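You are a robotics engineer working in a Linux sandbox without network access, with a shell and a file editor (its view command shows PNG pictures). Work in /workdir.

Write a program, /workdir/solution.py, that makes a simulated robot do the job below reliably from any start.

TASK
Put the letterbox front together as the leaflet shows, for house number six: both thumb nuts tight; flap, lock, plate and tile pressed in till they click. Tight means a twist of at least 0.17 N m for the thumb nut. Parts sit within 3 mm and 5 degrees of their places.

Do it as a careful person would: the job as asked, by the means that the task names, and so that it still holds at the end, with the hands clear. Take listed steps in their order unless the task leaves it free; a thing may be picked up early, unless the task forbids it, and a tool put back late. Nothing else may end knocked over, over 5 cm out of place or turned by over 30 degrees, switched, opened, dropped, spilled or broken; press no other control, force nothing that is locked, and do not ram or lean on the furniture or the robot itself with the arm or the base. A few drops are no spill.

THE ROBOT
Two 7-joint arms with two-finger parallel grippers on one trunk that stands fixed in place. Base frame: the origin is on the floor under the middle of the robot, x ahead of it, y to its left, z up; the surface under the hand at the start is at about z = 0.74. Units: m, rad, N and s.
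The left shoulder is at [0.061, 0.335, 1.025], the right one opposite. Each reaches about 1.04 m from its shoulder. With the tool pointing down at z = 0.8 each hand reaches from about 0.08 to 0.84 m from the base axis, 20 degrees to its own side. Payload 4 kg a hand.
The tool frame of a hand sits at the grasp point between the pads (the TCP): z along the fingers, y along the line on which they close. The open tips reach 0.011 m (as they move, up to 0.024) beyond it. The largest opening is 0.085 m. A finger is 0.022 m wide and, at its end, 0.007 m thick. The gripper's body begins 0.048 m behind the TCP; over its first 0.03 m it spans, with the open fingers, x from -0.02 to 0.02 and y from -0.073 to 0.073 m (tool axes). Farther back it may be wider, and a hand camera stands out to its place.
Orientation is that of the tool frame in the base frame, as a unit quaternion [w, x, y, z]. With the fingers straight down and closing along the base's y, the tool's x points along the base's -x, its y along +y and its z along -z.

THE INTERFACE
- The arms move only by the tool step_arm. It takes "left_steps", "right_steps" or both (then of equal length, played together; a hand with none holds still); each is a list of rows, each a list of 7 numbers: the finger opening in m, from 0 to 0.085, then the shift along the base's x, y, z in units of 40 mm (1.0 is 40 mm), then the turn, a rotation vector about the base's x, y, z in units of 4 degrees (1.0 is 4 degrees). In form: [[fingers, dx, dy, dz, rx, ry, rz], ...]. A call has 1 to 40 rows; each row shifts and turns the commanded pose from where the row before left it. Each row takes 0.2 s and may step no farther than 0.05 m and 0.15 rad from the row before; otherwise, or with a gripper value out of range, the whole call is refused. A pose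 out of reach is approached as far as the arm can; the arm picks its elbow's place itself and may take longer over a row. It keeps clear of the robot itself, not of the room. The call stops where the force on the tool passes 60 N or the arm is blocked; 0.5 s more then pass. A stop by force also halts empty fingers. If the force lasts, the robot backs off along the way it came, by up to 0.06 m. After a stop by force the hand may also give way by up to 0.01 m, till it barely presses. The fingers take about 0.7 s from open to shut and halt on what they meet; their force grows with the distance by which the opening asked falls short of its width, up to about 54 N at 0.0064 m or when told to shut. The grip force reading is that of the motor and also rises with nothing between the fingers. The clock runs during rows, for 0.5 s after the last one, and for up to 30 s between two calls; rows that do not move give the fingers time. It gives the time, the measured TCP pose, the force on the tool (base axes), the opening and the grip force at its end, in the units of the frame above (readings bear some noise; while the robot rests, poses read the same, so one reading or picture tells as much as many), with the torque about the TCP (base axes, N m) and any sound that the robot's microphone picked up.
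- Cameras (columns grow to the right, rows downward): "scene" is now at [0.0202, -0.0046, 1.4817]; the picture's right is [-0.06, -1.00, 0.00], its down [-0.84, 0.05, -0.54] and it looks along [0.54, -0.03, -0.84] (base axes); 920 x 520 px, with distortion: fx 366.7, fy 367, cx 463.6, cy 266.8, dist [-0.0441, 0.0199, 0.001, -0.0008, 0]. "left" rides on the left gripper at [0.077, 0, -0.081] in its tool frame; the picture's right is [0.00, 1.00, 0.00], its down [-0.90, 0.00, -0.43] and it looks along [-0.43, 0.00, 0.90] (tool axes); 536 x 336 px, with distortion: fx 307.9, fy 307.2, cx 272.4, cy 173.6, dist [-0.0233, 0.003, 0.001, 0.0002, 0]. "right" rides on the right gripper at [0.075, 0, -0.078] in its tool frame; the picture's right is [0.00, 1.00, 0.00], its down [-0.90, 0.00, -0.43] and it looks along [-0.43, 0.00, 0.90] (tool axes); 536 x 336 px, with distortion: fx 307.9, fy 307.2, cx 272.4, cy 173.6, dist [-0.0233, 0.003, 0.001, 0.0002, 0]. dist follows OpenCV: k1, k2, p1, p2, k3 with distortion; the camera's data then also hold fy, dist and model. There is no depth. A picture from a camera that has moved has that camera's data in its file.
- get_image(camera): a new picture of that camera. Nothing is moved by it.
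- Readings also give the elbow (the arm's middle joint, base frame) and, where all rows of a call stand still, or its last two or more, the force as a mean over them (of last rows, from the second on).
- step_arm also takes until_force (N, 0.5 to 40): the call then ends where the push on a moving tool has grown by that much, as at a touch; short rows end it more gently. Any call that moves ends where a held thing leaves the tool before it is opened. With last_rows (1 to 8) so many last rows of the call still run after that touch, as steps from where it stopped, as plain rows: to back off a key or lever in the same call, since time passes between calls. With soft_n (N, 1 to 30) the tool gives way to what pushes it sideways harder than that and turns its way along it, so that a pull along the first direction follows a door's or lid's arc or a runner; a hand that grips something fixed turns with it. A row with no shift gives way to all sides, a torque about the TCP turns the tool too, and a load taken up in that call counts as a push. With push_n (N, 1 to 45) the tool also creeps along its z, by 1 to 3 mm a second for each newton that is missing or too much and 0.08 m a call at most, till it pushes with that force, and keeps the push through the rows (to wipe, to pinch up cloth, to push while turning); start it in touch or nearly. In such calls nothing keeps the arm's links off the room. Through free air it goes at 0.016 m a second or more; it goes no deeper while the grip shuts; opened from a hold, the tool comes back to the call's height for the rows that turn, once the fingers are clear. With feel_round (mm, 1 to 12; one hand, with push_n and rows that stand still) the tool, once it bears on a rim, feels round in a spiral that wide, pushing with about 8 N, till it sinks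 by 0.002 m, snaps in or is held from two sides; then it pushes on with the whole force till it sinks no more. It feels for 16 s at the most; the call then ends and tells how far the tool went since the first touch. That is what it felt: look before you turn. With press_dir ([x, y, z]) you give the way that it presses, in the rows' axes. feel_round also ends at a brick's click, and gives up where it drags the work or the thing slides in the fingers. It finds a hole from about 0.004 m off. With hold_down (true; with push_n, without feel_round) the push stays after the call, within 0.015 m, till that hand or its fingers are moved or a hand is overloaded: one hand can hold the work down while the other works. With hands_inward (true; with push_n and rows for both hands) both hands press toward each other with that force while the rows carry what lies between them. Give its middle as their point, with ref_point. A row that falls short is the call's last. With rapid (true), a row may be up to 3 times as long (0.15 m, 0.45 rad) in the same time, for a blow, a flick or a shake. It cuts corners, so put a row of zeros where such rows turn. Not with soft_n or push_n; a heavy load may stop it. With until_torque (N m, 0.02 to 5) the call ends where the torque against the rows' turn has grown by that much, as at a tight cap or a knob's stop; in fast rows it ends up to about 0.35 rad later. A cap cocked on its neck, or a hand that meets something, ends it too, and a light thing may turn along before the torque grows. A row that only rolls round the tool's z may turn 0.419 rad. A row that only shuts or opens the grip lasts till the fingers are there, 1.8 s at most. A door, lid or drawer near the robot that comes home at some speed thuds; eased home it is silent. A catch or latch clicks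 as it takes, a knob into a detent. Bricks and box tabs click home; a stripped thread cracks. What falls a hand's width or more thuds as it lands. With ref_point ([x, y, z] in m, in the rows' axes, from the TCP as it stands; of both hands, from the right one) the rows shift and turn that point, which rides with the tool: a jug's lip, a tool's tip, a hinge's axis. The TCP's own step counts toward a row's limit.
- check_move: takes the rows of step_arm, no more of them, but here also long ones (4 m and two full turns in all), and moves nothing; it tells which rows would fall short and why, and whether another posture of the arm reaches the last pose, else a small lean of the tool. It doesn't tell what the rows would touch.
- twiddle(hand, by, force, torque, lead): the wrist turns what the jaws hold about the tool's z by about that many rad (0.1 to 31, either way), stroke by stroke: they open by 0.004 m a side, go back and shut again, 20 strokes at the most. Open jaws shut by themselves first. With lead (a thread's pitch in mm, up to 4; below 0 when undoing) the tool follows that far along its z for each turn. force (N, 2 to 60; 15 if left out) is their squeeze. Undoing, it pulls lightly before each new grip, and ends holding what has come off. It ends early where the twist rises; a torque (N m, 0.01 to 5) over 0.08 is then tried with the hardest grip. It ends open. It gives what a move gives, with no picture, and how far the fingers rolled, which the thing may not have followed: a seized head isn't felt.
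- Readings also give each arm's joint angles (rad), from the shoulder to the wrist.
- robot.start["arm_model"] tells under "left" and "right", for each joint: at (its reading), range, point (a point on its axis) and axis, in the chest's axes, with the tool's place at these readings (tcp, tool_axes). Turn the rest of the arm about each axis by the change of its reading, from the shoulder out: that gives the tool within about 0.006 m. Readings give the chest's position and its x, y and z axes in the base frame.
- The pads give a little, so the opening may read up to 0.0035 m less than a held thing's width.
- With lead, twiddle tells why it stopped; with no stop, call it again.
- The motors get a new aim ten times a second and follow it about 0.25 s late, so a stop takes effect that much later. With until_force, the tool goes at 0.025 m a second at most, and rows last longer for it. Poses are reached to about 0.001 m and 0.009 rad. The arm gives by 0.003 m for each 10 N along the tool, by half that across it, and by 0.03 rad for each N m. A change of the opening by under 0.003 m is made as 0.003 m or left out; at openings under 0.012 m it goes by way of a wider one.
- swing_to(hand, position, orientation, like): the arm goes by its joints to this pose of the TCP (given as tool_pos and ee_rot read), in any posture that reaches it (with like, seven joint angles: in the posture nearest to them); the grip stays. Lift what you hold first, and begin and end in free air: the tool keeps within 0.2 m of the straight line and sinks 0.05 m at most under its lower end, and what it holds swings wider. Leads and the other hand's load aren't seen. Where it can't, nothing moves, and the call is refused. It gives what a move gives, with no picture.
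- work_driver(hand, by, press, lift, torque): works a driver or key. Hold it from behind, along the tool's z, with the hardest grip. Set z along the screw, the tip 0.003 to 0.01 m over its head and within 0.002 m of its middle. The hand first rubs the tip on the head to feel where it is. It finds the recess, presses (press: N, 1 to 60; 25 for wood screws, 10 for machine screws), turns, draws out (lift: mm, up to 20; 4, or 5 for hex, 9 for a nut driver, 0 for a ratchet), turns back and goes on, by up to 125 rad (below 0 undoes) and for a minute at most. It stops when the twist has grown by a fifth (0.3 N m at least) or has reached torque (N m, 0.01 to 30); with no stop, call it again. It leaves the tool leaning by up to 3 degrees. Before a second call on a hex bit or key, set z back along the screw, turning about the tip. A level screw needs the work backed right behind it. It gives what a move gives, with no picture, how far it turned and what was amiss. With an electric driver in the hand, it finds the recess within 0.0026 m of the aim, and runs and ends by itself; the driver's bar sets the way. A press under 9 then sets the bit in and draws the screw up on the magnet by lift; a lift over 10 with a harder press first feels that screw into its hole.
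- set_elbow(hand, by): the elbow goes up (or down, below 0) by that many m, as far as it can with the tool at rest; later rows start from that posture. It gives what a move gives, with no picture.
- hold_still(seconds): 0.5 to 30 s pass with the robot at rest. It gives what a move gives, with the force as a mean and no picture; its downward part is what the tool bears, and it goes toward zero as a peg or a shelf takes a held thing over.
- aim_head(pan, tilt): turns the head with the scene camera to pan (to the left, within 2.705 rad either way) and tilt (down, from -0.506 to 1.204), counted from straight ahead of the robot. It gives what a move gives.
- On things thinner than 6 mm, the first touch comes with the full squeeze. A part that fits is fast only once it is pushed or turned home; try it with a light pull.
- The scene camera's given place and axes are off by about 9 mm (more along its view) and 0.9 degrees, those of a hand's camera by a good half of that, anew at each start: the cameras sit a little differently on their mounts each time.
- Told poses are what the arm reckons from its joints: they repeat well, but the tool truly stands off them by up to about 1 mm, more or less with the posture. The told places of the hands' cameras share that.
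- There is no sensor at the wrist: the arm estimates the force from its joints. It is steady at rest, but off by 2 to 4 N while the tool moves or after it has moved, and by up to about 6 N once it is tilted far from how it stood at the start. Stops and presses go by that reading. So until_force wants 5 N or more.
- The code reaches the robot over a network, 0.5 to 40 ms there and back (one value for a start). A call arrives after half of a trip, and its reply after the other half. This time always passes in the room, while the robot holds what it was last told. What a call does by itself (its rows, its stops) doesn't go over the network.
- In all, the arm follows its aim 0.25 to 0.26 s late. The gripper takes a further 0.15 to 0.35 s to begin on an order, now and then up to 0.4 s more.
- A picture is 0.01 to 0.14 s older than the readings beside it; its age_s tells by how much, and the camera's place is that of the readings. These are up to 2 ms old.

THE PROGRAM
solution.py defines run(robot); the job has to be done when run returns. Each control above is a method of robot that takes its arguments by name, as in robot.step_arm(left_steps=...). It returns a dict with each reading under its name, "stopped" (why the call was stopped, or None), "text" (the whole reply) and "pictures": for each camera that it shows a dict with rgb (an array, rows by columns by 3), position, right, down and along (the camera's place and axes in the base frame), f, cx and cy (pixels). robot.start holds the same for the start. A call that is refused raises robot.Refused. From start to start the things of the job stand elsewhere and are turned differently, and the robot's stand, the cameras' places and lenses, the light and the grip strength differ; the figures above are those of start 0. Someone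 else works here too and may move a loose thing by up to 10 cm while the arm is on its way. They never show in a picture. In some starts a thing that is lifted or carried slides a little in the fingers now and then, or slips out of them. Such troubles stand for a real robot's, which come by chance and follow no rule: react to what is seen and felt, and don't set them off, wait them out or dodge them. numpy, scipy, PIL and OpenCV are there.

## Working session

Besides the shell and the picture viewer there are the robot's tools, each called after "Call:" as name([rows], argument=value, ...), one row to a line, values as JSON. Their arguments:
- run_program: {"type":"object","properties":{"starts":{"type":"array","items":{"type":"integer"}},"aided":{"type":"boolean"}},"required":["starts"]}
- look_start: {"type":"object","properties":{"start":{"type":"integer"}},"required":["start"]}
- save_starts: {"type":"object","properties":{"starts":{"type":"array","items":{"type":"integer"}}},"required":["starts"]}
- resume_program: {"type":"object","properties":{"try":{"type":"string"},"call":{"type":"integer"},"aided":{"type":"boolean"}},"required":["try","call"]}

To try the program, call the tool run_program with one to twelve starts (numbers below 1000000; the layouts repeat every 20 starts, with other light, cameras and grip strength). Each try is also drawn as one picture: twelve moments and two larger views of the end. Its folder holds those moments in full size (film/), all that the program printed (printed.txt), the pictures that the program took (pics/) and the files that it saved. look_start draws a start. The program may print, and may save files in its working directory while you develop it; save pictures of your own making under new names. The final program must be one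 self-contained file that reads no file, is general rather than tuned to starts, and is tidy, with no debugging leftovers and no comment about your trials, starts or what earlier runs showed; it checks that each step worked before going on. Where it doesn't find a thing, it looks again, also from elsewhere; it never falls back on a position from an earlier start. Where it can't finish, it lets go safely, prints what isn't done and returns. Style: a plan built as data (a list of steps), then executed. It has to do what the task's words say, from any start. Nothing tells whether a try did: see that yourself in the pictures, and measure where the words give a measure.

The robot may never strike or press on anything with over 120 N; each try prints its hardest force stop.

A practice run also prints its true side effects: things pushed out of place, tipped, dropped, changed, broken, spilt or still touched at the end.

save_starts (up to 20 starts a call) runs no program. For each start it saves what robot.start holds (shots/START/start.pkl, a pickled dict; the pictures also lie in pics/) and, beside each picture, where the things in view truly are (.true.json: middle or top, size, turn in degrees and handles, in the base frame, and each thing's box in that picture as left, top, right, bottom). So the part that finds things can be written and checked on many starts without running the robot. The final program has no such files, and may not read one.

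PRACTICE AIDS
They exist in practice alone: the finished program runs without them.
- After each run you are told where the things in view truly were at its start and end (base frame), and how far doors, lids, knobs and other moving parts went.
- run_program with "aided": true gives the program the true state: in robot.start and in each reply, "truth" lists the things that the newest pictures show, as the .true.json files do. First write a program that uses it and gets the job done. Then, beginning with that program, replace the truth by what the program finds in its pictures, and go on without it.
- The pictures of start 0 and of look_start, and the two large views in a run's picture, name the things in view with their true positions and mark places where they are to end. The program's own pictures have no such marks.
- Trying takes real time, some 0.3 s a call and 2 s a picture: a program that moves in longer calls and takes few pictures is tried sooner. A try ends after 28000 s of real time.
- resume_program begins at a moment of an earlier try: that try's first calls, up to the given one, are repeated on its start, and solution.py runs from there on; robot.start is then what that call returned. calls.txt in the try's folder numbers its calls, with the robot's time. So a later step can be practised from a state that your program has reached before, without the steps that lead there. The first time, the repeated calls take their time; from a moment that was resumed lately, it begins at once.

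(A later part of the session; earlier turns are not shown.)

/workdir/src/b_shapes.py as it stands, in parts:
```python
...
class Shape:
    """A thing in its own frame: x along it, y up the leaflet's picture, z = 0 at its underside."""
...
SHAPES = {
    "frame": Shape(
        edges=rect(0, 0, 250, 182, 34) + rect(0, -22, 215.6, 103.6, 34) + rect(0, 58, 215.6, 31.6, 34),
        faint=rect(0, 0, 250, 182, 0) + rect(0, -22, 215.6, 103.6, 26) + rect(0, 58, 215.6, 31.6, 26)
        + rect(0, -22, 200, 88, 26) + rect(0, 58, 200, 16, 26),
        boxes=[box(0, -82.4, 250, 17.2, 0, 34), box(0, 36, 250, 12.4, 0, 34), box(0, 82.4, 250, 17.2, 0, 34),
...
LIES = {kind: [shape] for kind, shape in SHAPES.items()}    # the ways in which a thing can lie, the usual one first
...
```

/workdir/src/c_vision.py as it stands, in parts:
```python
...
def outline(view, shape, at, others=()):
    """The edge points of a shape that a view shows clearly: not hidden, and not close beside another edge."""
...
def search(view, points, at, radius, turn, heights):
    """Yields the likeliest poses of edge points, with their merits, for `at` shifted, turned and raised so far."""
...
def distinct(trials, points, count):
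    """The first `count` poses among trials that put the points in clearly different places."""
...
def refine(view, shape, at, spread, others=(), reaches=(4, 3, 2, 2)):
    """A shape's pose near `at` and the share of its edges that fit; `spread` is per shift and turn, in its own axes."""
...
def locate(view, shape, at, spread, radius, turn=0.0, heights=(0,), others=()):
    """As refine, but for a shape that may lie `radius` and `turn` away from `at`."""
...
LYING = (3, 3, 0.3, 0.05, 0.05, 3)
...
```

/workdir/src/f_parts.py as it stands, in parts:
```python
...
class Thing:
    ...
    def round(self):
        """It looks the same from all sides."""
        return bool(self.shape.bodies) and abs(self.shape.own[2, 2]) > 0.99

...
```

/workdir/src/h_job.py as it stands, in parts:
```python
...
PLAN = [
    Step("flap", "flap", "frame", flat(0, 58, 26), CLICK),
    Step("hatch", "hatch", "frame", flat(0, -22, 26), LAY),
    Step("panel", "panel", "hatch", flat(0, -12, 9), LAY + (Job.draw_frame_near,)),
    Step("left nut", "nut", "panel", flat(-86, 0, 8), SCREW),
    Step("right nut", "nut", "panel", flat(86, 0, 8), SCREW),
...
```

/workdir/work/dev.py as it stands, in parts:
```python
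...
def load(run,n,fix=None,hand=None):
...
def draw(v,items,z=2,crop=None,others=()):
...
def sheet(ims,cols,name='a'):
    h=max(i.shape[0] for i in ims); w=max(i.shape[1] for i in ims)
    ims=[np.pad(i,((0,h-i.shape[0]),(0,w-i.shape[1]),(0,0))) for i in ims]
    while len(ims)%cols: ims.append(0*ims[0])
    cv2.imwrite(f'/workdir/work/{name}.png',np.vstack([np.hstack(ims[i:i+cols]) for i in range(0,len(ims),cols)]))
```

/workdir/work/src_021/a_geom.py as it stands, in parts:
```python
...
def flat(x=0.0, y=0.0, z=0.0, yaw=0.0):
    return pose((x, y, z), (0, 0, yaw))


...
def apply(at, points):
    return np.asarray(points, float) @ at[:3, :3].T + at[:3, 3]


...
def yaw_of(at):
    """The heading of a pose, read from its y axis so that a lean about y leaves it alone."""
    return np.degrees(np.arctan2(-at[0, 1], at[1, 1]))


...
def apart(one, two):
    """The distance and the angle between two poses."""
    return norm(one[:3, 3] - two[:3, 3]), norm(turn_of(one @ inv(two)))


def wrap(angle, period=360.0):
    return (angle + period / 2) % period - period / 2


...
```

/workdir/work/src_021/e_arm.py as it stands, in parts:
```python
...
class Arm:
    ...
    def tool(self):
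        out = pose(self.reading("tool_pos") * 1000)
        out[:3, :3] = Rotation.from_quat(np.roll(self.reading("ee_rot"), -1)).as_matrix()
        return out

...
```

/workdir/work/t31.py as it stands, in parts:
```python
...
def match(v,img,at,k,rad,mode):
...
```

View /workdir/work/a.png

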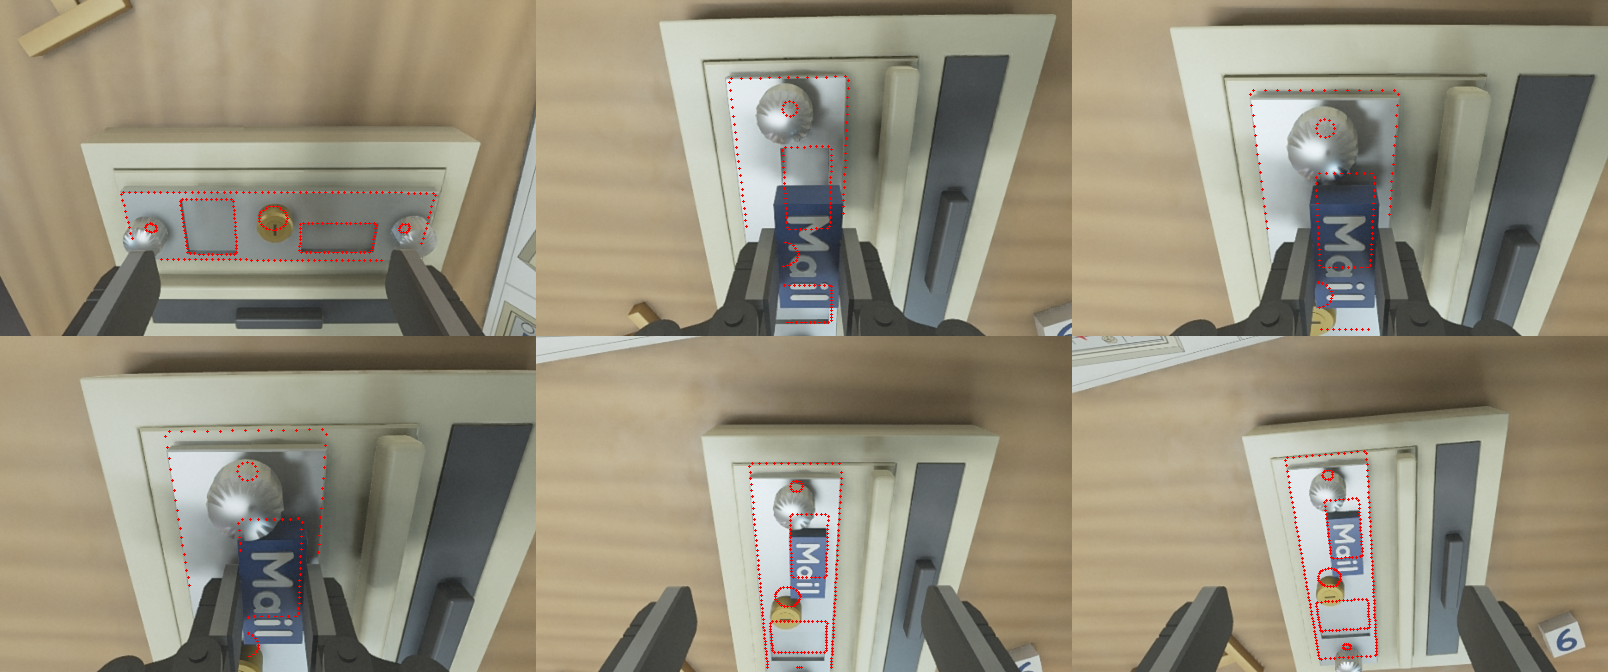

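```bash
cd /workdir && cat > work/baseset.py <<'E'
exec(open('/workdir/work/dev.py').read())
import re
S=[]
for d in sorted(glob.glob('/workdir/runs/02[012]_*')):
    run=os.path.basename(d)
    for l in open(d+'/log.txt'):
        if l.startswith('# STEP'): step=l[7:].strip()
        m=re.match(r'  \[(\d+)\] picture (\w+)',l)
        if m: n=int(m.group(1))
        m=re.match(r'# base (\w+) \[([^\]]*)\] ([\d.]+)',l)
        if m:
            p=list(map(float,m.group(2).split()))
            dd=pickle.load(open(f'{d}/p{n:03d}.pkl','rb'))
            name={'panel':'face panel','frame':'frame'}[m.group(1)]
            T=[x for x in dd['truth'] or [] if x['name'].endswith(name)]
            if T: S.append(dict(run=run,n=n,step=step,name=m.group(1),at=flat(*p[:3],p[5]),share=float(m.group(3)),truth=T[0]))
pickle.dump(S,open('/workdir/work/bases.pkl','wb'))
print(len(S),S[0]['truth'],[s for s in S if s['name']=='panel'][0]['truth'])
for name in ('frame','panel'):
    E=np.array([ (inv(s['at'])@np.r_[np.array(s['truth']['centre'])*1000,1])[:2] for s in S if s['name']==name])
    print(name,len(E),np.percentile(E,(0,1,5,50,95,99,100),axis=0).T)
for s in S:
    e=(inv(s['at'])@np.r_[np.array(s['truth']['centre'])*1000,1])[:2]
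    if norm(e)>2.8 and s['share']>=0.4: print(s['run'],s['n'],s['step'],s['name'],e,s['share'])
E
python3 work/baseset.py | cut -c1-400 | head -90
```

```text
761 {'name': 'letterbox frame', 'centre': [0.477, 0.067, 0.757], 'size': [0.25, 0.182, 0.034], 'yaw': -90.0, 'tilt': 0, 'foot_top_z': [0.74, 0.774]} {'name': 'face panel', 'centre': [0.437, 0.067, 0.78], 'size': [0.202, 0.056, 0.008], 'yaw': -90.0, 'tilt': 0, 'foot_top_z': [0.776, 0.784]}
frame 264 [[-15.86  -2.32  -1.1    0.18   1.57   3.26  15.29]
 [-33.06  -1.64  -1.17  -0.1    1.1    1.36  34.34]]
panel 497 [[-8.29 -4.58 -1.87 -0.3   2.21  9.1  12.2 ]
 [-5.39 -2.   -1.42  0.17  1.75  2.31  3.25]]
020_start52 285 plate panel [ 6.32 -0.07] 0.7
020_start54 307 tile panel [ 3.58 -0.53] 0.74
020_start56 363 lock panel [-2.51  1.68] 0.74
020_start56 365 lock panel [-2.62  2.18] 0.69
020_start56 437 plate panel [7.09 1.  ] 0.77
020_start56 456 plate panel [3.1  0.14] 0.86
020_start57 315 tile panel [-4.52 -0.4 ] 0.71
020_start59 375 plate panel [ 5.45 -0.28] 0.55
020_start59 431 tile panel [-5.99 -0.42] 0.75
020_start59 433 tile panel [-6.51 -0.27] 0.53
020_start59 447 tile panel [-8.11 -0.36] 0.63
020_start59 449 tile panel [-8.29 -0.56] 0.56
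020_start59 465 tile panel [-7.89  0.31] 0.69
020_start59 467 tile panel [-2.84  0.19] 0.55
021_start40 174 hatch frame [2.87 0.57] 0.98
021_start47 228 hatch frame [-3.01  0.44] 0.94
021_start51 132 left nut panel [-1.76  2.35] 0.61
021_start51 134 left nut panel [-1.87  2.45] 0.62
021_start51 138 left nut panel [-2.27  3.25] 0.62
021_start58 378 lock panel [-3.39 -0.38] 0.5
022_start42 123 flap frame [ 3.6  -1.09] 0.86
022_start42 381 right nut panel [2.8 1.2] 0.87
022_start44 47 flap frame [4.6  1.02] 0.94
022_start45 94 flap frame [ 2.8 -0.6] 0.86
022_start45 152 hatch frame [-3.98 -0.83] 0.94
022_start46 451 lock panel [ 2.78 -0.51] 0.54
022_start46 531 plate panel [ 3.14 -0.5 ] 0.85
022_start47 291 lock panel [-3.1  -0.17] 0.48
022_start47 440 tile panel [-4.16 -1.08] 0.56
022_start48 452 plate panel [ 3.   -0.34] 0.84
022_start48 454 plate panel [ 7.89 -0.62] 0.67
022_start48 459 plate panel [ 9.09 -0.53] 0.73
022_start48 471 plate panel [ 8.79 -0.51] 0.73
022_start48 474 plate panel [10.1  -0.51] 0.73
022_start48 493 tile panel [12.2  -0.07] 0.65
022_start48 495 tile panel [12.2   0.05] 0.54
022_start48 499 tile panel [ 7.2 -0. ] 0.62
022_start48 515 tile panel [4.3  0.14] 0.66
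```

```bash
cd /workdir && cat > work/t41.py <<'E'
exec(open('/workdir/work/dev.py').read())
from multiprocessing import Pool
S=[s for s in pickle.load(open('/workdir/work/bases.pkl','rb')) if s['name']=='panel' and not s['run'].startswith('022_start49')]
def joined(one,two,at):
    move=lambda e: np.hstack([apply(at,e[:,:3]),e[:,3:]@at[:3,:3].T])
    return Shape(one.edges+[move(e) for e in two.edges],[],one.boxes+[list(apply(at,b)) for b in two.boxes],[],one.faint+[move(e) for e in two.faint])
def job(s):
    v=load(s['run'],s['n']); st=v.state
    T=s['truth']; rng=np.random.default_rng(s['n'])
    rel=st['fitted']['panel'][1]
    tru=flat(T['centre'][0]*1000,T['centre'][1]*1000,775,yaw_of(s['at']))
    P=tru@flat(*rng.normal(0,1.2,2),0,rng.normal(0,.3)); F=P@inv(rel)
    others=[(LIES[st['load'][0]][st['load'][2]],v.tool@st['load'][1])] if st['load'] else []
    others+=[(SHAPES[k],F@at) for n,(k,at) in st['fitted'].items() if n!='panel']
    out=[]
    a,sh=locate(v,SHAPES['panel'],P,LYING,5,1.25,others=others); out.append((a,sh))
    oth=[o for o in others if o[0] is not SHAPES['hatch'] and o[0] is not SHAPES['flap']]
    f,sh=locate(v,joined(SHAPES['frame'],SHAPES['panel'],rel),F,LYING,5,1.25,others=oth); out.append((f@rel,sh))
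    out.append(refine(v,SHAPES['panel'],f@rel,(.3,.3,.2,.05,.05,.3),others,(2,2)))
    out.append(refine(v,SHAPES['panel'],f@rel,(1,1,.3,.05,.05,1),others,(3,2,2)))
    f,sh=locate(v,SHAPES['frame'],F,LYING,5,1.25,others=oth); out.append((f@rel,sh))
    out.append(refine(v,SHAPES['panel'],f@rel,(.3,.3,.2,.05,.05,.3),others,(2,2)))
    return [np.r_[(inv(tru)@a)[:2,3],sh] for a,sh in out]
with Pool(2) as p: R=np.array(p.map(job,S))
pickle.dump((S,R),open('/workdir/work/t41.pkl','wb'))
for i,name in enumerate(('panel','joint','joint+tight','joint+loose','frame','frame+tight')):
    print(name,'x',np.percentile(R[:,i,0],(0,1,5,25,50,75,95,99,100)),'y',np.percentile(R[:,i,1],(0,1,5,50,95,99,100)),'share',np.percentile(R[:,i,2],(0,1,5,50)),'>2.5:',(abs(R[:,i,0])>2.5).sum())
E
time python3 work/t41.py
```

```text
panel x [-6.31 -2.85 -1.66 -0.4   0.3   1.06  1.84  2.84  6.72] y [-5.32 -2.4  -1.78 -0.21  1.23  1.79  2.44] share [0.39 0.44 0.52 0.73] >2.5: 19
joint x [-3.66 -3.21 -2.31 -0.97  0.04  0.83  1.93  2.92  3.74] y [-3.49 -2.09 -1.61  0.26  1.51  1.96  2.43] share [0.38 0.41 0.5  0.66] >2.5: 30
joint+tight x [-3.62 -3.22 -2.31 -0.96  0.08  0.84  1.91  2.9   3.72] y [-3.46 -2.07 -1.59  0.17  1.39  1.8   2.4 ] share [0.08 0.16 0.27 0.59] >2.5: 30
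joint+loose x [-3.87 -3.2  -2.24 -0.78  0.17  0.93  1.68  2.93  4.11] y [-3.37 -1.97 -1.6   0.    1.22  1.64  2.4 ] share [0.15 0.27 0.38 0.69] >2.5: 28
frame x [-5.76 -3.36 -2.46 -1.22 -0.11  0.82  2.15  4.75  6.36] y [-3.5  -2.15 -1.47  0.29  1.45  1.93  2.71] share [0.5  0.55 0.62 0.84] >2.5: 45
frame+tight x [-5.74 -3.38 -2.46 -1.12 -0.04  0.85  2.13  4.69  6.38] y [-3.53 -2.09 -1.48  0.17  1.28  1.86  2.39] share [0.02 0.11 0.19 0.46] >2.5: 46
real	2m5.032s
user	4m1.939s
sys	0m5.728s
```

```bash
cd /workdir && cat > work/t42.py <<'E'
exec(open('/workdir/work/dev.py').read())
S,R=pickle.load(open('/workdir/work/t41.pkl','rb'))
for s,r in zip(S,R):
    if abs(r[[0,1,3],0]).max()>2.5:
        v=load(s['run'],s['n']); rel=v.state['fitted']['panel'][1]
        print(s['run'],s['n'],s['step'],v.hand[0],'x',r[[0,1,3,4],0],'y',r[[0,1,3,4],1],'sh',r[[0,1,3,4],2],'rel',rel[:2,3],'view yaw',round(wrap(yaw_of(v.tool)-yaw_of(s['at']),180)),round(v.tool[2,3]))
E
python3 work/t42.py | cut -c1-200
```

```text
020_start52 250 lock r x [-3.76  1.14  1.18  1.14] y [1.82 0.61 0.86 0.61] sh [0.69 0.69 0.67 0.67] rel [  0.72 -33.45] view yaw 90 855
020_start52 285 plate r x [-6.31  1.07  0.92  1.09] y [0.09 0.41 0.13 0.42] sh [0.68 0.67 0.62 0.77] rel [  0.72 -33.45] view yaw 1 821
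020_start52 326 plate r x [2.54 1.68 2.26 1.66] y [-1.08  0.05 -1.02  0.07] sh [0.82 0.7  0.81 0.84] rel [  0.72 -33.45] view yaw -30 890
020_start55 355 tile r x [ 0.79  3.11  3.38 -0.73] y [-1.3   0.25 -0.34  0.22] sh [0.76 0.54 0.34 0.79] rel [  0.05 -32.67] view yaw 0 819
020_start55 367 tile r x [ 3.74 -0.13 -0.8  -0.05] y [-0.8   0.1  -0.72  0.14] sh [0.78 0.73 0.61 0.9 ] rel [  0.05 -32.67] view yaw 0 890
020_start56 363 lock r x [1.33 2.76 2.43 3.57] y [-1.74 -1.77 -1.61 -1.19] sh [0.67 0.59 0.73 0.81] rel [  1.95 -33.97] view yaw -60 864
020_start56 365 lock r x [2.69 2.46 2.2  3.36] y [-2.15 -1.95 -1.69 -0.38] sh [0.68 0.61 0.69 0.59] rel [  1.95 -33.97] view yaw -60 830
020_start56 437 plate r x [2.84 1.59 1.33 1.61] y [-0.35 -0.42 -0.75 -0.4 ] sh [0.7  0.77 0.67 0.88] rel [  1.95 -33.97] view yaw 1 825
020_start56 456 plate r x [-3.14  1.53  1.76  1.51] y [-0.11  0.4  -0.11  0.38] sh [0.85 0.79 0.74 0.87] rel [  1.95 -33.97] view yaw 0 851
020_start56 458 plate r x [2.86 1.95 1.75 1.26] y [0.23 0.58 0.53 0.45] sh [0.75 0.62 0.15 0.81] rel [  1.95 -33.97] view yaw 1 816
020_start57 152 left nut r x [1.23 2.66 1.66 4.12] y [0.46 0.97 0.62 1.07] sh [0.84 0.72 0.81 0.78] rel [  1.99 -33.25] view yaw 60 894
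020_start57 172 right nut r x [0.73 3.37 4.11 3.22] y [-1.88 -0.43 -0.45  0.11] sh [0.64 0.6  0.51 0.85] rel [  1.99 -33.25] view yaw 60 850
020_start57 174 right nut r x [6.72 3.26 3.54 3.25] y [-1.74  0.17 -0.37  0.31] sh [0.75 0.58 0.46 0.94] rel [  1.99 -33.25] view yaw 60 827
020_start57 229 lock l x [0.69 2.6  2.62 2.63] y [0.95 1.02 0.98 1.03] sh [0.77 0.63 0.61 0.66] rel [  1.99 -33.25] view yaw 90 854
020_start57 243 lock l x [0.45 2.53 2.49 2.54] y [0.67 0.84 0.78 0.91] sh [0.75 0.77 0.58 0.89] rel [  1.99 -33.25] view yaw -90 877
020_start57 278 plate r x [0.14 3.33 3.52 3.27] y [-0.25  1.03  0.21  1.04] sh [0.77 0.7  0.6  0.9 ] rel [  1.99 -33.25] view yaw 0 890
020_start57 315 tile r x [-1.54  3.74  3.74  3.75] y [0.38 0.69 0.46 0.72] sh [0.77 0.76 0.63 0.82] rel [  1.99 -33.25] view yaw 60 889
020_start59 375 plate r x [-5.49 -1.12 -0.57 -1.12] y [ 0.21 -0.27 -0.38 -0.31] sh [0.59 0.84 0.39 0.89] rel [ -1.95 -33.13] view yaw 0 823
020_start59 467 tile l x [ 2.76 -2.25 -1.67 -1.86] y [-0.57  0.1   0.18  0.11] sh [0.55 0.5  0.5  0.56] rel [ -1.95 -33.13] view yaw 1 814
021_start42 453 lock r x [ 0.46 -2.16 -2.57 -2.14] y [-0.82 -0.24 -0.69 -0.08] sh [0.71 0.68 0.66 0.85] rel [ -1.39 -34.52] view yaw 90 870
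021_start43 395 lock r x [-1.95 -3.04 -2.88 -1.72] y [ 1.29 -0.06 -0.03 -0.72] sh [0.59 0.41 0.5  0.55] rel [  0.11 -34.35] view yaw -30 816
021_start51 134 left nut r x [3.03 1.53 1.64 0.08] y [-2.52 -1.35 -1.37 -1.38] sh [0.62 0.61 0.42 0.93] rel [ -1.83 -34.63] view yaw -90 828
021_start51 224 right nut r x [-0.95 -2.69 -1.09 -2.7 ] y [ 0.86 -0.17  0.87 -0.23] sh [0.9  0.58 0.87 0.8 ] rel [ -1.83 -34.63] view yaw -60 893
021_start51 243 lock r x [-2.47 -2.83 -2.62 -3.67] y [-0.23 -1.32 -0.81 -1.48] sh [0.61 0.58 0.5  0.71] rel [ -1.83 -34.63] view yaw 0 831
021_start51 248 lock r x [-2.7  -2.38 -2.22  0.07] y [-1.02 -1.2  -1.   -1.28] sh [0.52 0.58 0.51 0.64] rel [ -1.83 -34.63] view yaw -1 818
021_start51 291 plate r x [ 0.09 -2.43 -2.64 -1.11] y [-1.77 -1.7  -1.54 -1.74] sh [0.53 0.63 0.51 0.72] rel [ -1.83 -34.63] view yaw 0 820
021_start51 307 plate r x [ 0.05 -2.65 -3.2  -2.65] y [-1.95 -2.02 -1.94 -2.04] sh [0.84 0.85 0.75 0.95] rel [ -1.83 -34.63] view yaw 0 890
021_start51 371 tile l x [-0.74 -3.32 -3.87 -3.3 ] y [0.68 0.76 0.69 0.67] sh [0.85 0.7  0.76 0.77] rel [ -1.83 -34.63] view yaw 1 852
021_start51 373 tile l x [-0.15 -3.19 -3.22 -3.18] y [0.62 0.54 0.64 0.51] sh [0.73 0.7  0.51 0.84] rel [ -1.83 -34.63] view yaw 1 818
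021_start51 377 tile l x [ 0.1  -3.21 -3.1  -3.2 ] y [0.55 0.48 0.53 0.47] sh [0.74 0.64 0.53 0.71] rel [ -1.83 -34.63] view yaw 0 808
021_start51 390 tile l x [ 0.24 -3.66 -3.16 -3.66] y [0.46 0.43 0.46 0.43] sh [0.88 0.83 0.82 0.91] rel [ -1.83 -34.63] view yaw 0 890
021_start58 378 lock l x [ 2.06  2.58  2.59 -2.14] y [-0.43  0.23  0.15  0.24] sh [0.45 0.52 0.46 0.56] rel [ -0.05 -33.27] view yaw 0 813
022_start40 486 tile r x [ 1.72 -3.25 -3.54  5.27] y [0.67 1.07 0.8  0.95] sh [0.49 0.5  0.36 0.6 ] rel [  0.71 -33.19] view yaw 0 808
022_start41 396 lock r x [-0.12 -3.08 -3.49 -1.65] y [ 1.4   1.57  1.44 -0.21] sh [0.77 0.4  0.66 0.56] rel [ -0.15 -34.98] view yaw 60 862
022_start41 402 lock r x [ 0.46  2.89  2.85 -0.71] y [ 1.97  0.91  1.04 -0.15] sh [0.66 0.42 0.28 0.7 ] rel [ -0.15 -34.98] view yaw 60 822
022_start42 381 right nut l x [-2.79 -2.32 -2.8  -2.29] y [-1.23 -0.76 -1.22 -0.66] sh [0.87 0.85 0.87 1.  ] rel [ -1.65 -34.03] view yaw 0 892
022_start44 234 left nut l x [-0.92 -2.76 -2.93 -2.68] y [-0.87 -2.12 -0.91 -2.12] sh [0.76 0.62 0.67 0.83] rel [ -1.01 -33.82] view yaw 0 851
022_start44 430 lock l x [-0.35 -3.23 -3.13 -3.19] y [-1.46 -1.89 -1.79 -1.94] sh [0.71 0.73 0.55 0.89] rel [ -1.01 -33.82] view yaw 90 870
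022_start44 480 plate l x [ 0.31 -3.2  -2.96 -3.19] y [-1.95 -2.08 -1.93 -2.11] sh [0.73 0.81 0.66 0.89] rel [ -1.01 -33.82] view yaw -60 890
022_start45 336 lock r x [-1.86 -2.96 -3.17 -2.91] y [-0.1   0.58 -0.01  0.69] sh [0.81 0.66 0.59 0.89] rel [ -0.66 -34.32] view yaw 30 813
022_start45 370 lock r x [-0.27 -2.66 -1.59 -2.65] y [-0.71  0.03 -0.76  0.04] sh [0.71 0.62 0.67 0.84] rel [ -0.66 -34.32] view yaw 90 877
022_start45 444 tile r x [-2.65 -2.14 -2.51 -2.09] y [0.   0.33 0.56 0.34] sh [0.69 0.83 0.56 0.92] rel [ -0.66 -34.32] view yaw 0 890
022_start46 451 lock r x [-2.71 -2.99 -2.73  1.11] y [0.47 0.56 0.5  0.11] sh [0.54 0.53 0.53 0.62] rel [  1.02 -33.49] view yaw 0 817
022_start46 531 plate r x [-3.23  0.54  0.28  0.62] y [0.53 1.   0.54 1.04] sh [0.84 0.79 0.82 0.83] rel [  1.02 -33.49] view yaw 0 854
022_start47 291 lock r x [ 3.07 -0.13 -0.12 -5.76] y [0.19 0.85 0.82 0.43] sh [0.47 0.59 0.48 0.64] rel [  0.19 -33.56] view yaw 0 816
022_start48 394 lock r x [ 2.35  2.86  2.34 -2.28] y [-2.24 -2.39 -2.06  1.1 ] sh [0.65 0.5  0.7  0.54] rel [ -0.66 -33.63] view yaw -60 829
022_start48 495 tile r x [ 1.73 -3.43 -3.44 -2.  ] y [-0.09  1.14  0.77  1.15] sh [0.76 0.53 0.26 0.61] rel [ -0.66 -33.63] view yaw 0 819
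022_start48 517 tile r x [2.73 0.69 0.99 5.15] y [-0.32  0.17 -0.3   0.21] sh [0.69 0.55 0.68 0.67] rel [ -0.66 -33.63] view yaw 0 815
022_start48 543 tile r x [ 1.08 -2.83 -2.79  5.61] y [-0.32  0.23 -0.36  0.3 ] sh [0.75 0.53 0.54 0.75] rel [ -0.66 -33.63] view yaw -1 809
```

```bash
cd /workdir && cat > work/t43.py <<'E'
exec(open('/workdir/work/dev.py').read())
from multiprocessing import Pool
import re
S=[s for s in pickle.load(open('/workdir/work/bases.pkl','rb')) if s['name']=='panel' and s['step'] in('lock','plate','tile')]
def getrel(run):
    for l in open(f'/workdir/runs/{run}/log.txt'):
        m=re.match(r'  \[(\d+)\] picture (\w+)',l)
        if m: n=int(m.group(1))
        if l.startswith('# confirm lock'): break
    v=load(run,n); st=v.state; F=st['frame']; rel=st['fitted']['panel'][1]
    oth=[(SHAPES[k],F@at) for n,(k,at) in st['fitted'].items() if n!='panel']
    p,a=locate(v,SHAPES['panel'],F@rel,LYING,5,1.25,others=oth)
    f,b=locate(v,SHAPES['frame'],F,LYING,5,1.25,others=oth[1:])
    r=inv(f)@p
    return flat(*r[:2,3],35,yaw_of(r)),rel
RR={run:getrel(run) for run in {s['run'] for s in S}}
def job(s):
    v=load(s['run'],s['n']); st=v.state
    T=s['truth']; rng=np.random.default_rng(s['n'])
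    rel,old=RR[s['run']]
    tru=flat(T['centre'][0]*1000,T['centre'][1]*1000,775,yaw_of(s['at']))
    P=tru@flat(*rng.normal(0,1.2,2),0,rng.normal(0,.3)); F=P@inv(rel)
    ld=[(LIES[st['load'][0]][st['load'][2]],v.tool@st['load'][1])] if st['load'] else []
    NOM={x.name:x.seat for x in PLAN}
    th={n:(SHAPES[k],P@NOM[n] if k in('nut','lock','plate','tile') else P if k=='panel' else F@at) for n,(k,at) in st['fitted'].items()}
    th['frame']=SHAPES['frame'],F
    def fit(names,F0,f,*a):
        E=[]
        for n in names:
            if n in th:
                sh,at=th[n]; p=outline(v,sh,F0@inv(F)@at,ld+[(x,F0@inv(F)@y) for k,(x,y) in th.items() if k not in(n,'frame')]); m=inv(F)@at
                E.append(np.hstack([apply(m,p[:,:3]),p[:,3:]@m[:3,:3].T]))
        return f(v,Shape(E),F0,*a)
    out=[fit(['panel'],F,locate,LYING,5,1.25),fit(['panel','frame'],F,locate,LYING,5,1.25),fit(['panel','frame','plate','lock','flap'],F,locate,LYING,5,1.25),fit(['panel','frame','plate'],F,locate,LYING,5,1.25)]
    out.append(fit(['panel','plate'],out[-1][0],refine,(1,1,.3,.05,.05,1),(3,2,2)))
    return [np.r_[(inv(tru)@a@rel)[:2,3],sh] for a,sh in out]
with Pool(2) as p: R=np.array(p.map(job,S))
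pickle.dump((S,R),open('/workdir/work/t41.pkl','wb'))
print(len(S))
for i,name in enumerate(('panel','joint','all','plate','plate+loose')):
    print(name,'x',np.percentile(R[:,i,0],(0,1,5,25,50,75,95,99,100)),'y',np.percentile(R[:,i,1],(0,1,5,50,95,99,100)),'share',np.percentile(R[:,i,2],(0,1,5,50)),'>2.5:',(abs(R[:,i,0])>2.5).sum(),'sd',R[:,i,:2].std(0))
for s,r in zip(S,R):
    if abs(r[1:,0]).max()>2.5: print(s['run'],s['n'],s['step'],r[:,0],r[:,2])
E
time python3 work/t43.py | cut -c1-220
```

```text
multiprocessing.pool.RemoteTraceback: 
"""
Traceback (most recent call last):
  File "/workdir/work/t43.py", line 35, in job
    out.append(fit(['panel','plate'],out[-1][0],refine,(1,1,.3,.05,.05,1),(3,2,2)))
               ~~~^^^^^^^^^^^^^^^^^^^^^^^^^^^^^^^^^^^^^^^^^^^^^^^^^^^^^^^^^^^^^^^^
  File "/workdir/work/t43.py", line 33, in fit
    return f(v,Shape(E),F0,*a)
  File "/workdir/src/c_vision.py", line 212, in refine
    points = outline(view, shape, at, others)
  File "/workdir/src/c_vision.py", line 125, in outline
    for other, other_at in list(others) + view.fingers:
        ^^^^^^^^^^^^^^^
TypeError: cannot unpack non-iterable int object
"""

The above exception was the direct cause of the following exception:

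Traceback (most recent call last):
  File "/workdir/work/t43.py", line 37, in <module>
    with Pool(2) as p: R=np.array(p.map(job,S))
                                  ~~~~~^^^^^^^
TypeError: cannot unpack non-iterable int object

real	0m5.053s
user	0m8.502s
sys	0m0.270s
```

```bash
cd /workdir && sed -i 's/refine,(1,1,.3,.05,.05,1),(3,2,2))/refine,(1,1,.3,.05,.05,1),(),(3,2,2))/' work/t43.py && time python3 work/t43.py | cut -c1-220
```

```text
271
panel x [-3.96 -3.39 -1.83 -0.21  0.39  1.11  2.01  2.72  6.53] y [-5.32 -2.17 -1.62 -0.1   1.13  1.81  2.06] share [0.45 0.49 0.54 0.73] >2.5: 16 sd [1.24 0.87]
joint x [-3.43 -2.98 -1.5  -0.22  0.36  0.99  1.81  2.29  3.66] y [-2.86 -2.16 -1.76 -0.27  1.63  2.33  2.87] share [0.38 0.46 0.57 0.75] >2.5: 8 sd [1.03 1.02]
all x [-2.7  -2.34 -1.41 -0.28  0.18  0.88  1.9   3.03  4.96] y [-3.48 -2.22 -1.58 -0.19  1.35  1.94  2.88] share [0.38 0.42 0.48 0.66] >2.5: 7 sd [1.04 0.91]
plate x [-4.93 -2.88 -1.52 -0.27  0.18  0.86  1.74  2.29  3.66] y [-2.49 -2.16 -1.65 -0.22  1.61  2.28  2.77] share [0.38 0.47 0.54 0.75] >2.5: 8 sd [1.04 0.98]
plate+loose x [-4.99 -2.87 -1.43 -0.31  0.2   0.82  1.7   2.12  3.34] y [-2.11 -1.99 -1.53 -0.05  1.22  2.    2.46] share [0.23 0.24 0.41 0.71] >2.5: 7 sd [1.01 0.85]
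020_start52 230 lock [0.83 3.   2.98 3.   3.01] [0.67 0.67 0.62 0.67 0.58]
020_start52 304 plate [-1.66  2.63  2.66  2.63  2.1 ] [0.89 0.7  0.63 0.7  0.79]
020_start56 502 tile [ 1.43  1.42  1.35 -4.93 -4.99] [0.69 0.38 0.38 0.49 0.38]
020_start57 262 plate [0.08 0.88 4.96 0.88 0.77] [0.58 0.65 0.53 0.65 0.48]
021_start51 243 lock [-2.54 -3.43 -2.27 -3.43 -3.65] [0.62 0.59 0.6  0.59 0.55]
021_start51 248 lock [-2.63 -2.89 -2.7  -2.89 -2.83] [0.54 0.44 0.54 0.44 0.51]
021_start51 289 plate [0.96 0.94 4.61 0.94 0.95] [0.79 0.61 0.52 0.61 0.78]
022_start40 394 lock [1.1  3.66 1.72 3.66 3.34] [0.68 0.51 0.48 0.51 0.55]
022_start46 447 lock [-1.48 -2.31 -2.58 -2.31 -1.81] [0.68 0.61 0.6  0.61 0.71]
022_start48 394 lock [ 2.34 -2.74 -1.28 -2.74 -2.95] [0.66 0.38 0.38 0.38 0.59]
022_start48 398 lock [ 1.28 -1.43  3.15 -1.43 -1.33] [0.73 0.54 0.47 0.54 0.64]
022_start48 495 tile [ 1.7  -3.35 -0.21 -0.22 -0.2 ] [0.75 0.58 0.48 0.52 0.29]
022_start48 499 tile [-2.34 -3.21 -0.29 -0.31 -0.31] [0.7  0.57 0.5  0.56 0.31]
022_start48 517 tile [ 2.79  1.19 -0.45 -2.87 -2.8 ] [0.68 0.62 0.54 0.54 0.23]
real	0m56.352s
user	1m48.376s
sys	0m2.175s
```

```bash
cd /workdir && cat > work/t44.py <<'E'
exec(open('/workdir/work/dev.py').read())
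S,R=pickle.load(open('/workdir/work/t41.pkl','rb'))
ims=[]
for run,n in (('020_start52',230),('020_start52',304),('020_start56',502),('021_start51',243),('022_start40',394),('022_start48',394),('022_start48',495),('022_start48',517),('020_start57',262)):
    s=[s for s in S if s['run']==run and s['n']==n][0]; v=load(run,n); T=s['truth']
    tru=flat(T['centre'][0]*1000,T['centre'][1]*1000,775,yaw_of(s['at']))
    f=[x for x in v.truth if x['name']=='letterbox frame'][0]
    ims.append(draw(v,[('panel',tru),('frame',flat(f['centre'][0]*1000,f['centre'][1]*1000,740,yaw_of(s['at'])))],z=1))
sheet(ims,3)
E
python3 work/t44.py
```

```text
(no output)
```

View /workdir/work/a.png

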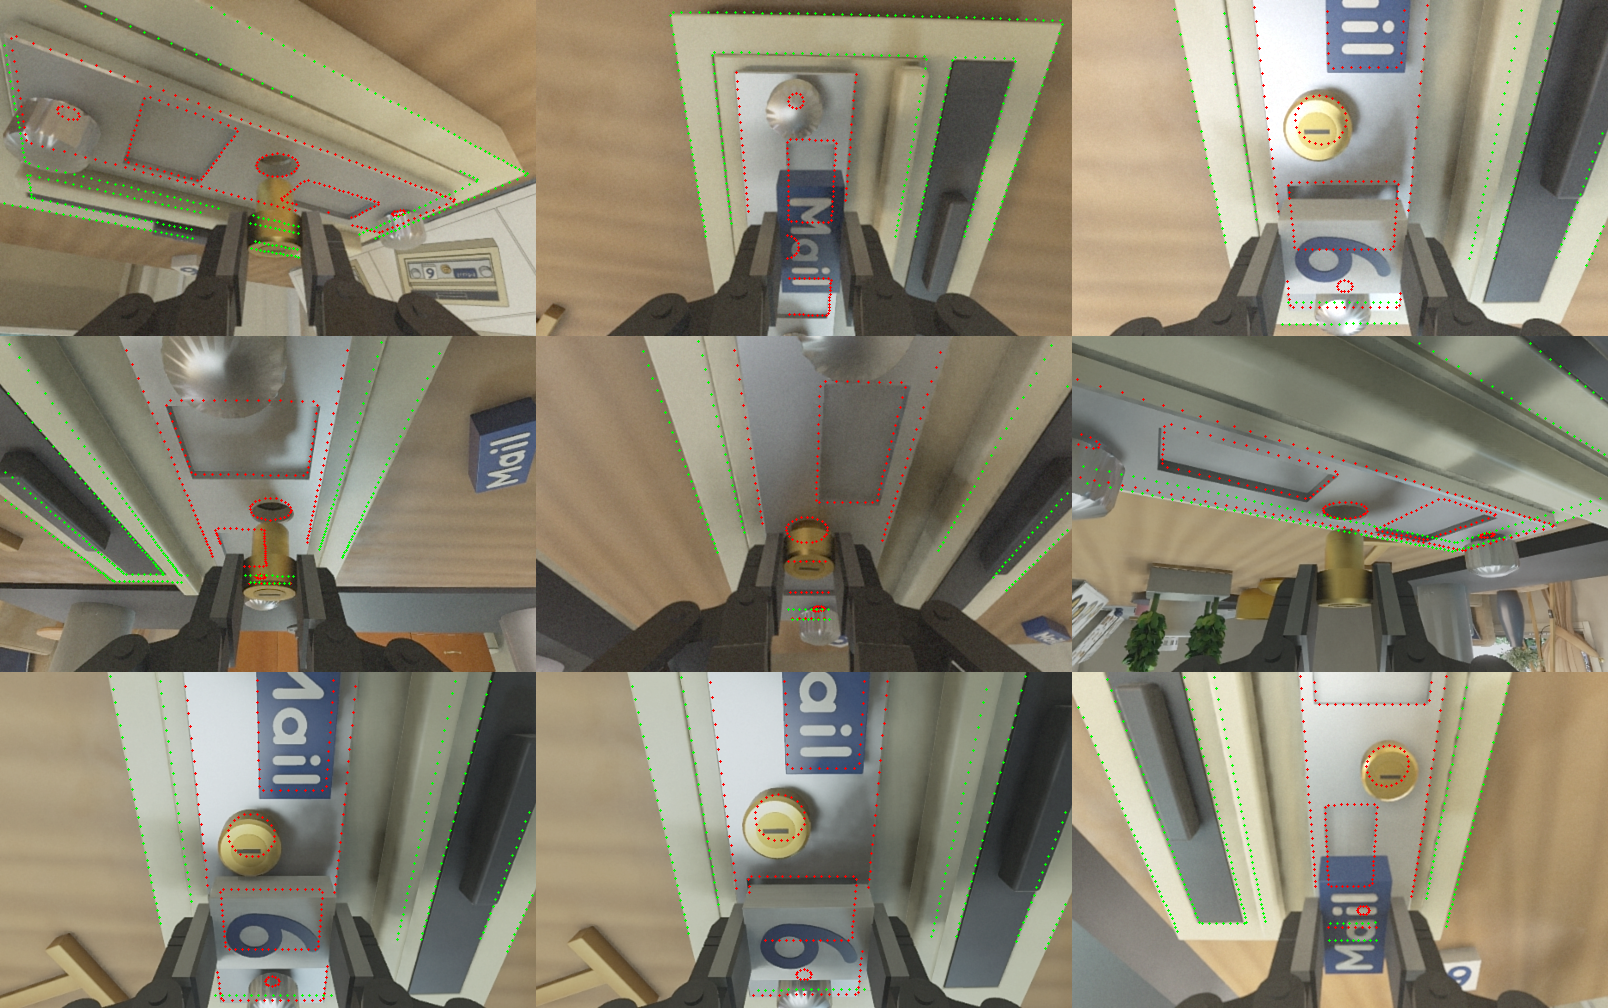

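```bash
cd /workdir && cat > work/t45.py <<'E'
exec(open('/workdir/work/dev.py').read())
from multiprocessing import Pool
S=[s for s in pickle.load(open('/workdir/work/bases.pkl','rb')) if not s['run'].startswith('022_start49') and s['share']>=0.4]
def loc(view, shape, at, spread, radius, turn=0.0, heights=(0,), others=()):
    points = outline(view, shape, at, others)
    trials = [at] + distinct(search(view, points, at, radius, turn, heights), points[:, :3], 4)
    return [refine(view, shape, trial, spread, others) for trial in trials]+[refine(view, shape, at, spread, others,(3,2,2))]
def job(s):
    v=load(s['run'],s['n']); st=v.state
    T=s['truth']; rng=np.random.default_rng(s['n']); name=s['name']
    rel=st['fitted']['panel'][1] if name=='panel' else flat()
    tru=flat(T['centre'][0]*1000,T['centre'][1]*1000,740+rel[2,3],yaw_of(s['at']))
    out=[]
    for k in range(2):
        P=tru@flat(*rng.normal(0,1.0,2),0,rng.normal(0,.3)); F=P@inv(rel)
        others=[(LIES[st['load'][0]][st['load'][2]],v.tool@st['load'][1])] if st['load'] else []
        others+=[(SHAPES[k],F@at) for n,(k,at) in st['fitted'].items() if n!=name]
        out.append([np.r_[(inv(tru)@a)[:2,3],sh,apart(a,P)[0]] for a,sh in loc(v,SHAPES[name],P,LYING,5,1.25,others=others)])
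    return out
with Pool(2) as p: R=p.map(job,S)
pickle.dump((S,R),open('/workdir/work/t45.pkl','wb'))
E
cat > work/t46.py <<'E'
exec(open('/workdir/work/dev.py').read())
S,R=pickle.load(open('/workdir/work/t45.pkl','rb'))
for name in ('panel','frame'):
  for label,pen in (('.03',lambda d:.03*d/5),('.1',lambda d:.1*d/5),('.2',lambda d:.2*d/5),('.3',lambda d:.3*d/5),('sq',lambda d:min(.25,.02*d*d)),('sq2',lambda d:min(.25,.01*d*d)),('first',None)):
    E=np.array([max(r[:-1],key=lambda x:x[2]-pen(x[3])) if pen else r[0] for s,rr in zip(S,R) for r in rr if s['name']==name])
    print(name,label,len(E),'x',np.percentile(E[:,0],(0,1,5,50,95,99,100)),'y',np.percentile(E[:,1],(0,1,99,100)),'>2.5:',(abs(E[:,0])>2.5).sum(),'>3.5:',(abs(E[:,0])>3.5).sum(),'sd',E[:,:2].std(0),'low share',(E[:,2]<.4).sum())
E
time python3 work/t45.py; python3 work/t46.py | cut -c1-220
```

```text
panel .03 962 x [-6.31 -3.17 -1.64  0.32  1.81  2.74  6.47] y [-5.32 -2.37  1.8   2.44] >2.5: 33 >3.5: 10 sd [1.16 0.95] low share 2
panel .1 962 x [-3.75 -2.73 -1.56  0.31  1.72  2.31  6.47] y [-5.32 -2.37  1.8   2.44] >2.5: 23 >3.5: 2 sd [1.06 0.95] low share 3
panel .2 962 x [-3.75 -2.5  -1.39  0.29  1.67  2.19  3.38] y [-5.32 -2.37  1.82  2.44] >2.5: 14 >3.5: 1 sd [1.   0.95] low share 7
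panel .3 962 x [-3.75 -2.46 -1.44  0.24  1.65  2.12  3.38] y [-5.32 -2.37  1.82  2.44] >2.5: 11 >3.5: 1 sd [0.99 0.93] low share 9
panel sq 962 x [-3.4  -2.35 -1.4   0.27  1.66  2.18  4.12] y [-5.32 -2.34  1.81  3.48] >2.5: 11 >3.5: 1 sd [0.99 0.93] low share 9
panel sq2 962 x [-3.75 -2.7  -1.44  0.29  1.67  2.16  3.38] y [-5.32 -2.37  1.8   2.44] >2.5: 15 >3.5: 1 sd [1.   0.94] low share 6
panel first 962 x [-3.08 -2.31 -1.47  0.14  1.62  2.04  3.19] y [-3.86 -2.21  2.66  4.  ] >2.5: 10 >3.5: 0 sd [0.95 0.97] low share 87
frame .03 496 x [-4.53 -3.17 -1.34 -0.11  1.35  3.02  4.25] y [-1.43 -1.3   1.59  1.81] >2.5: 15 >3.5: 7 sd [0.98 0.68] low share 0
frame .1 496 x [-3.9  -1.78 -1.3  -0.11  1.31  2.18  3.08] y [-1.43 -1.3   1.59  1.81] >2.5: 5 >3.5: 1 sd [0.83 0.68] low share 0
frame .2 496 x [-2.19 -1.76 -1.29 -0.11  1.27  1.64  3.08] y [-1.43 -1.3   1.59  1.81] >2.5: 2 >3.5: 0 sd [0.77 0.68] low share 0
frame .3 496 x [-2.19 -1.76 -1.28 -0.11  1.19  1.57  3.08] y [-1.43 -1.3   1.59  1.81] >2.5: 2 >3.5: 0 sd [0.76 0.68] low share 0
frame sq 496 x [-2.19 -1.76 -1.28 -0.12  1.24  1.57  3.08] y [-1.43 -1.3   1.59  1.81] >2.5: 2 >3.5: 0 sd [0.76 0.68] low share 0
frame sq2 496 x [-2.19 -1.76 -1.29 -0.12  1.27  1.64  3.08] y [-1.43 -1.3   1.59  1.81] >2.5: 2 >3.5: 0 sd [0.77 0.68] low share 0
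frame first 496 x [-3.43 -2.08 -1.31 -0.13  1.45  2.31  3.1 ] y [-4.03 -1.33  1.58  2.38] >2.5: 7 >3.5: 0 sd [0.88 0.72] low share 12
real	0m50.249s
user	1m36.564s
sys	0m1.711s
```

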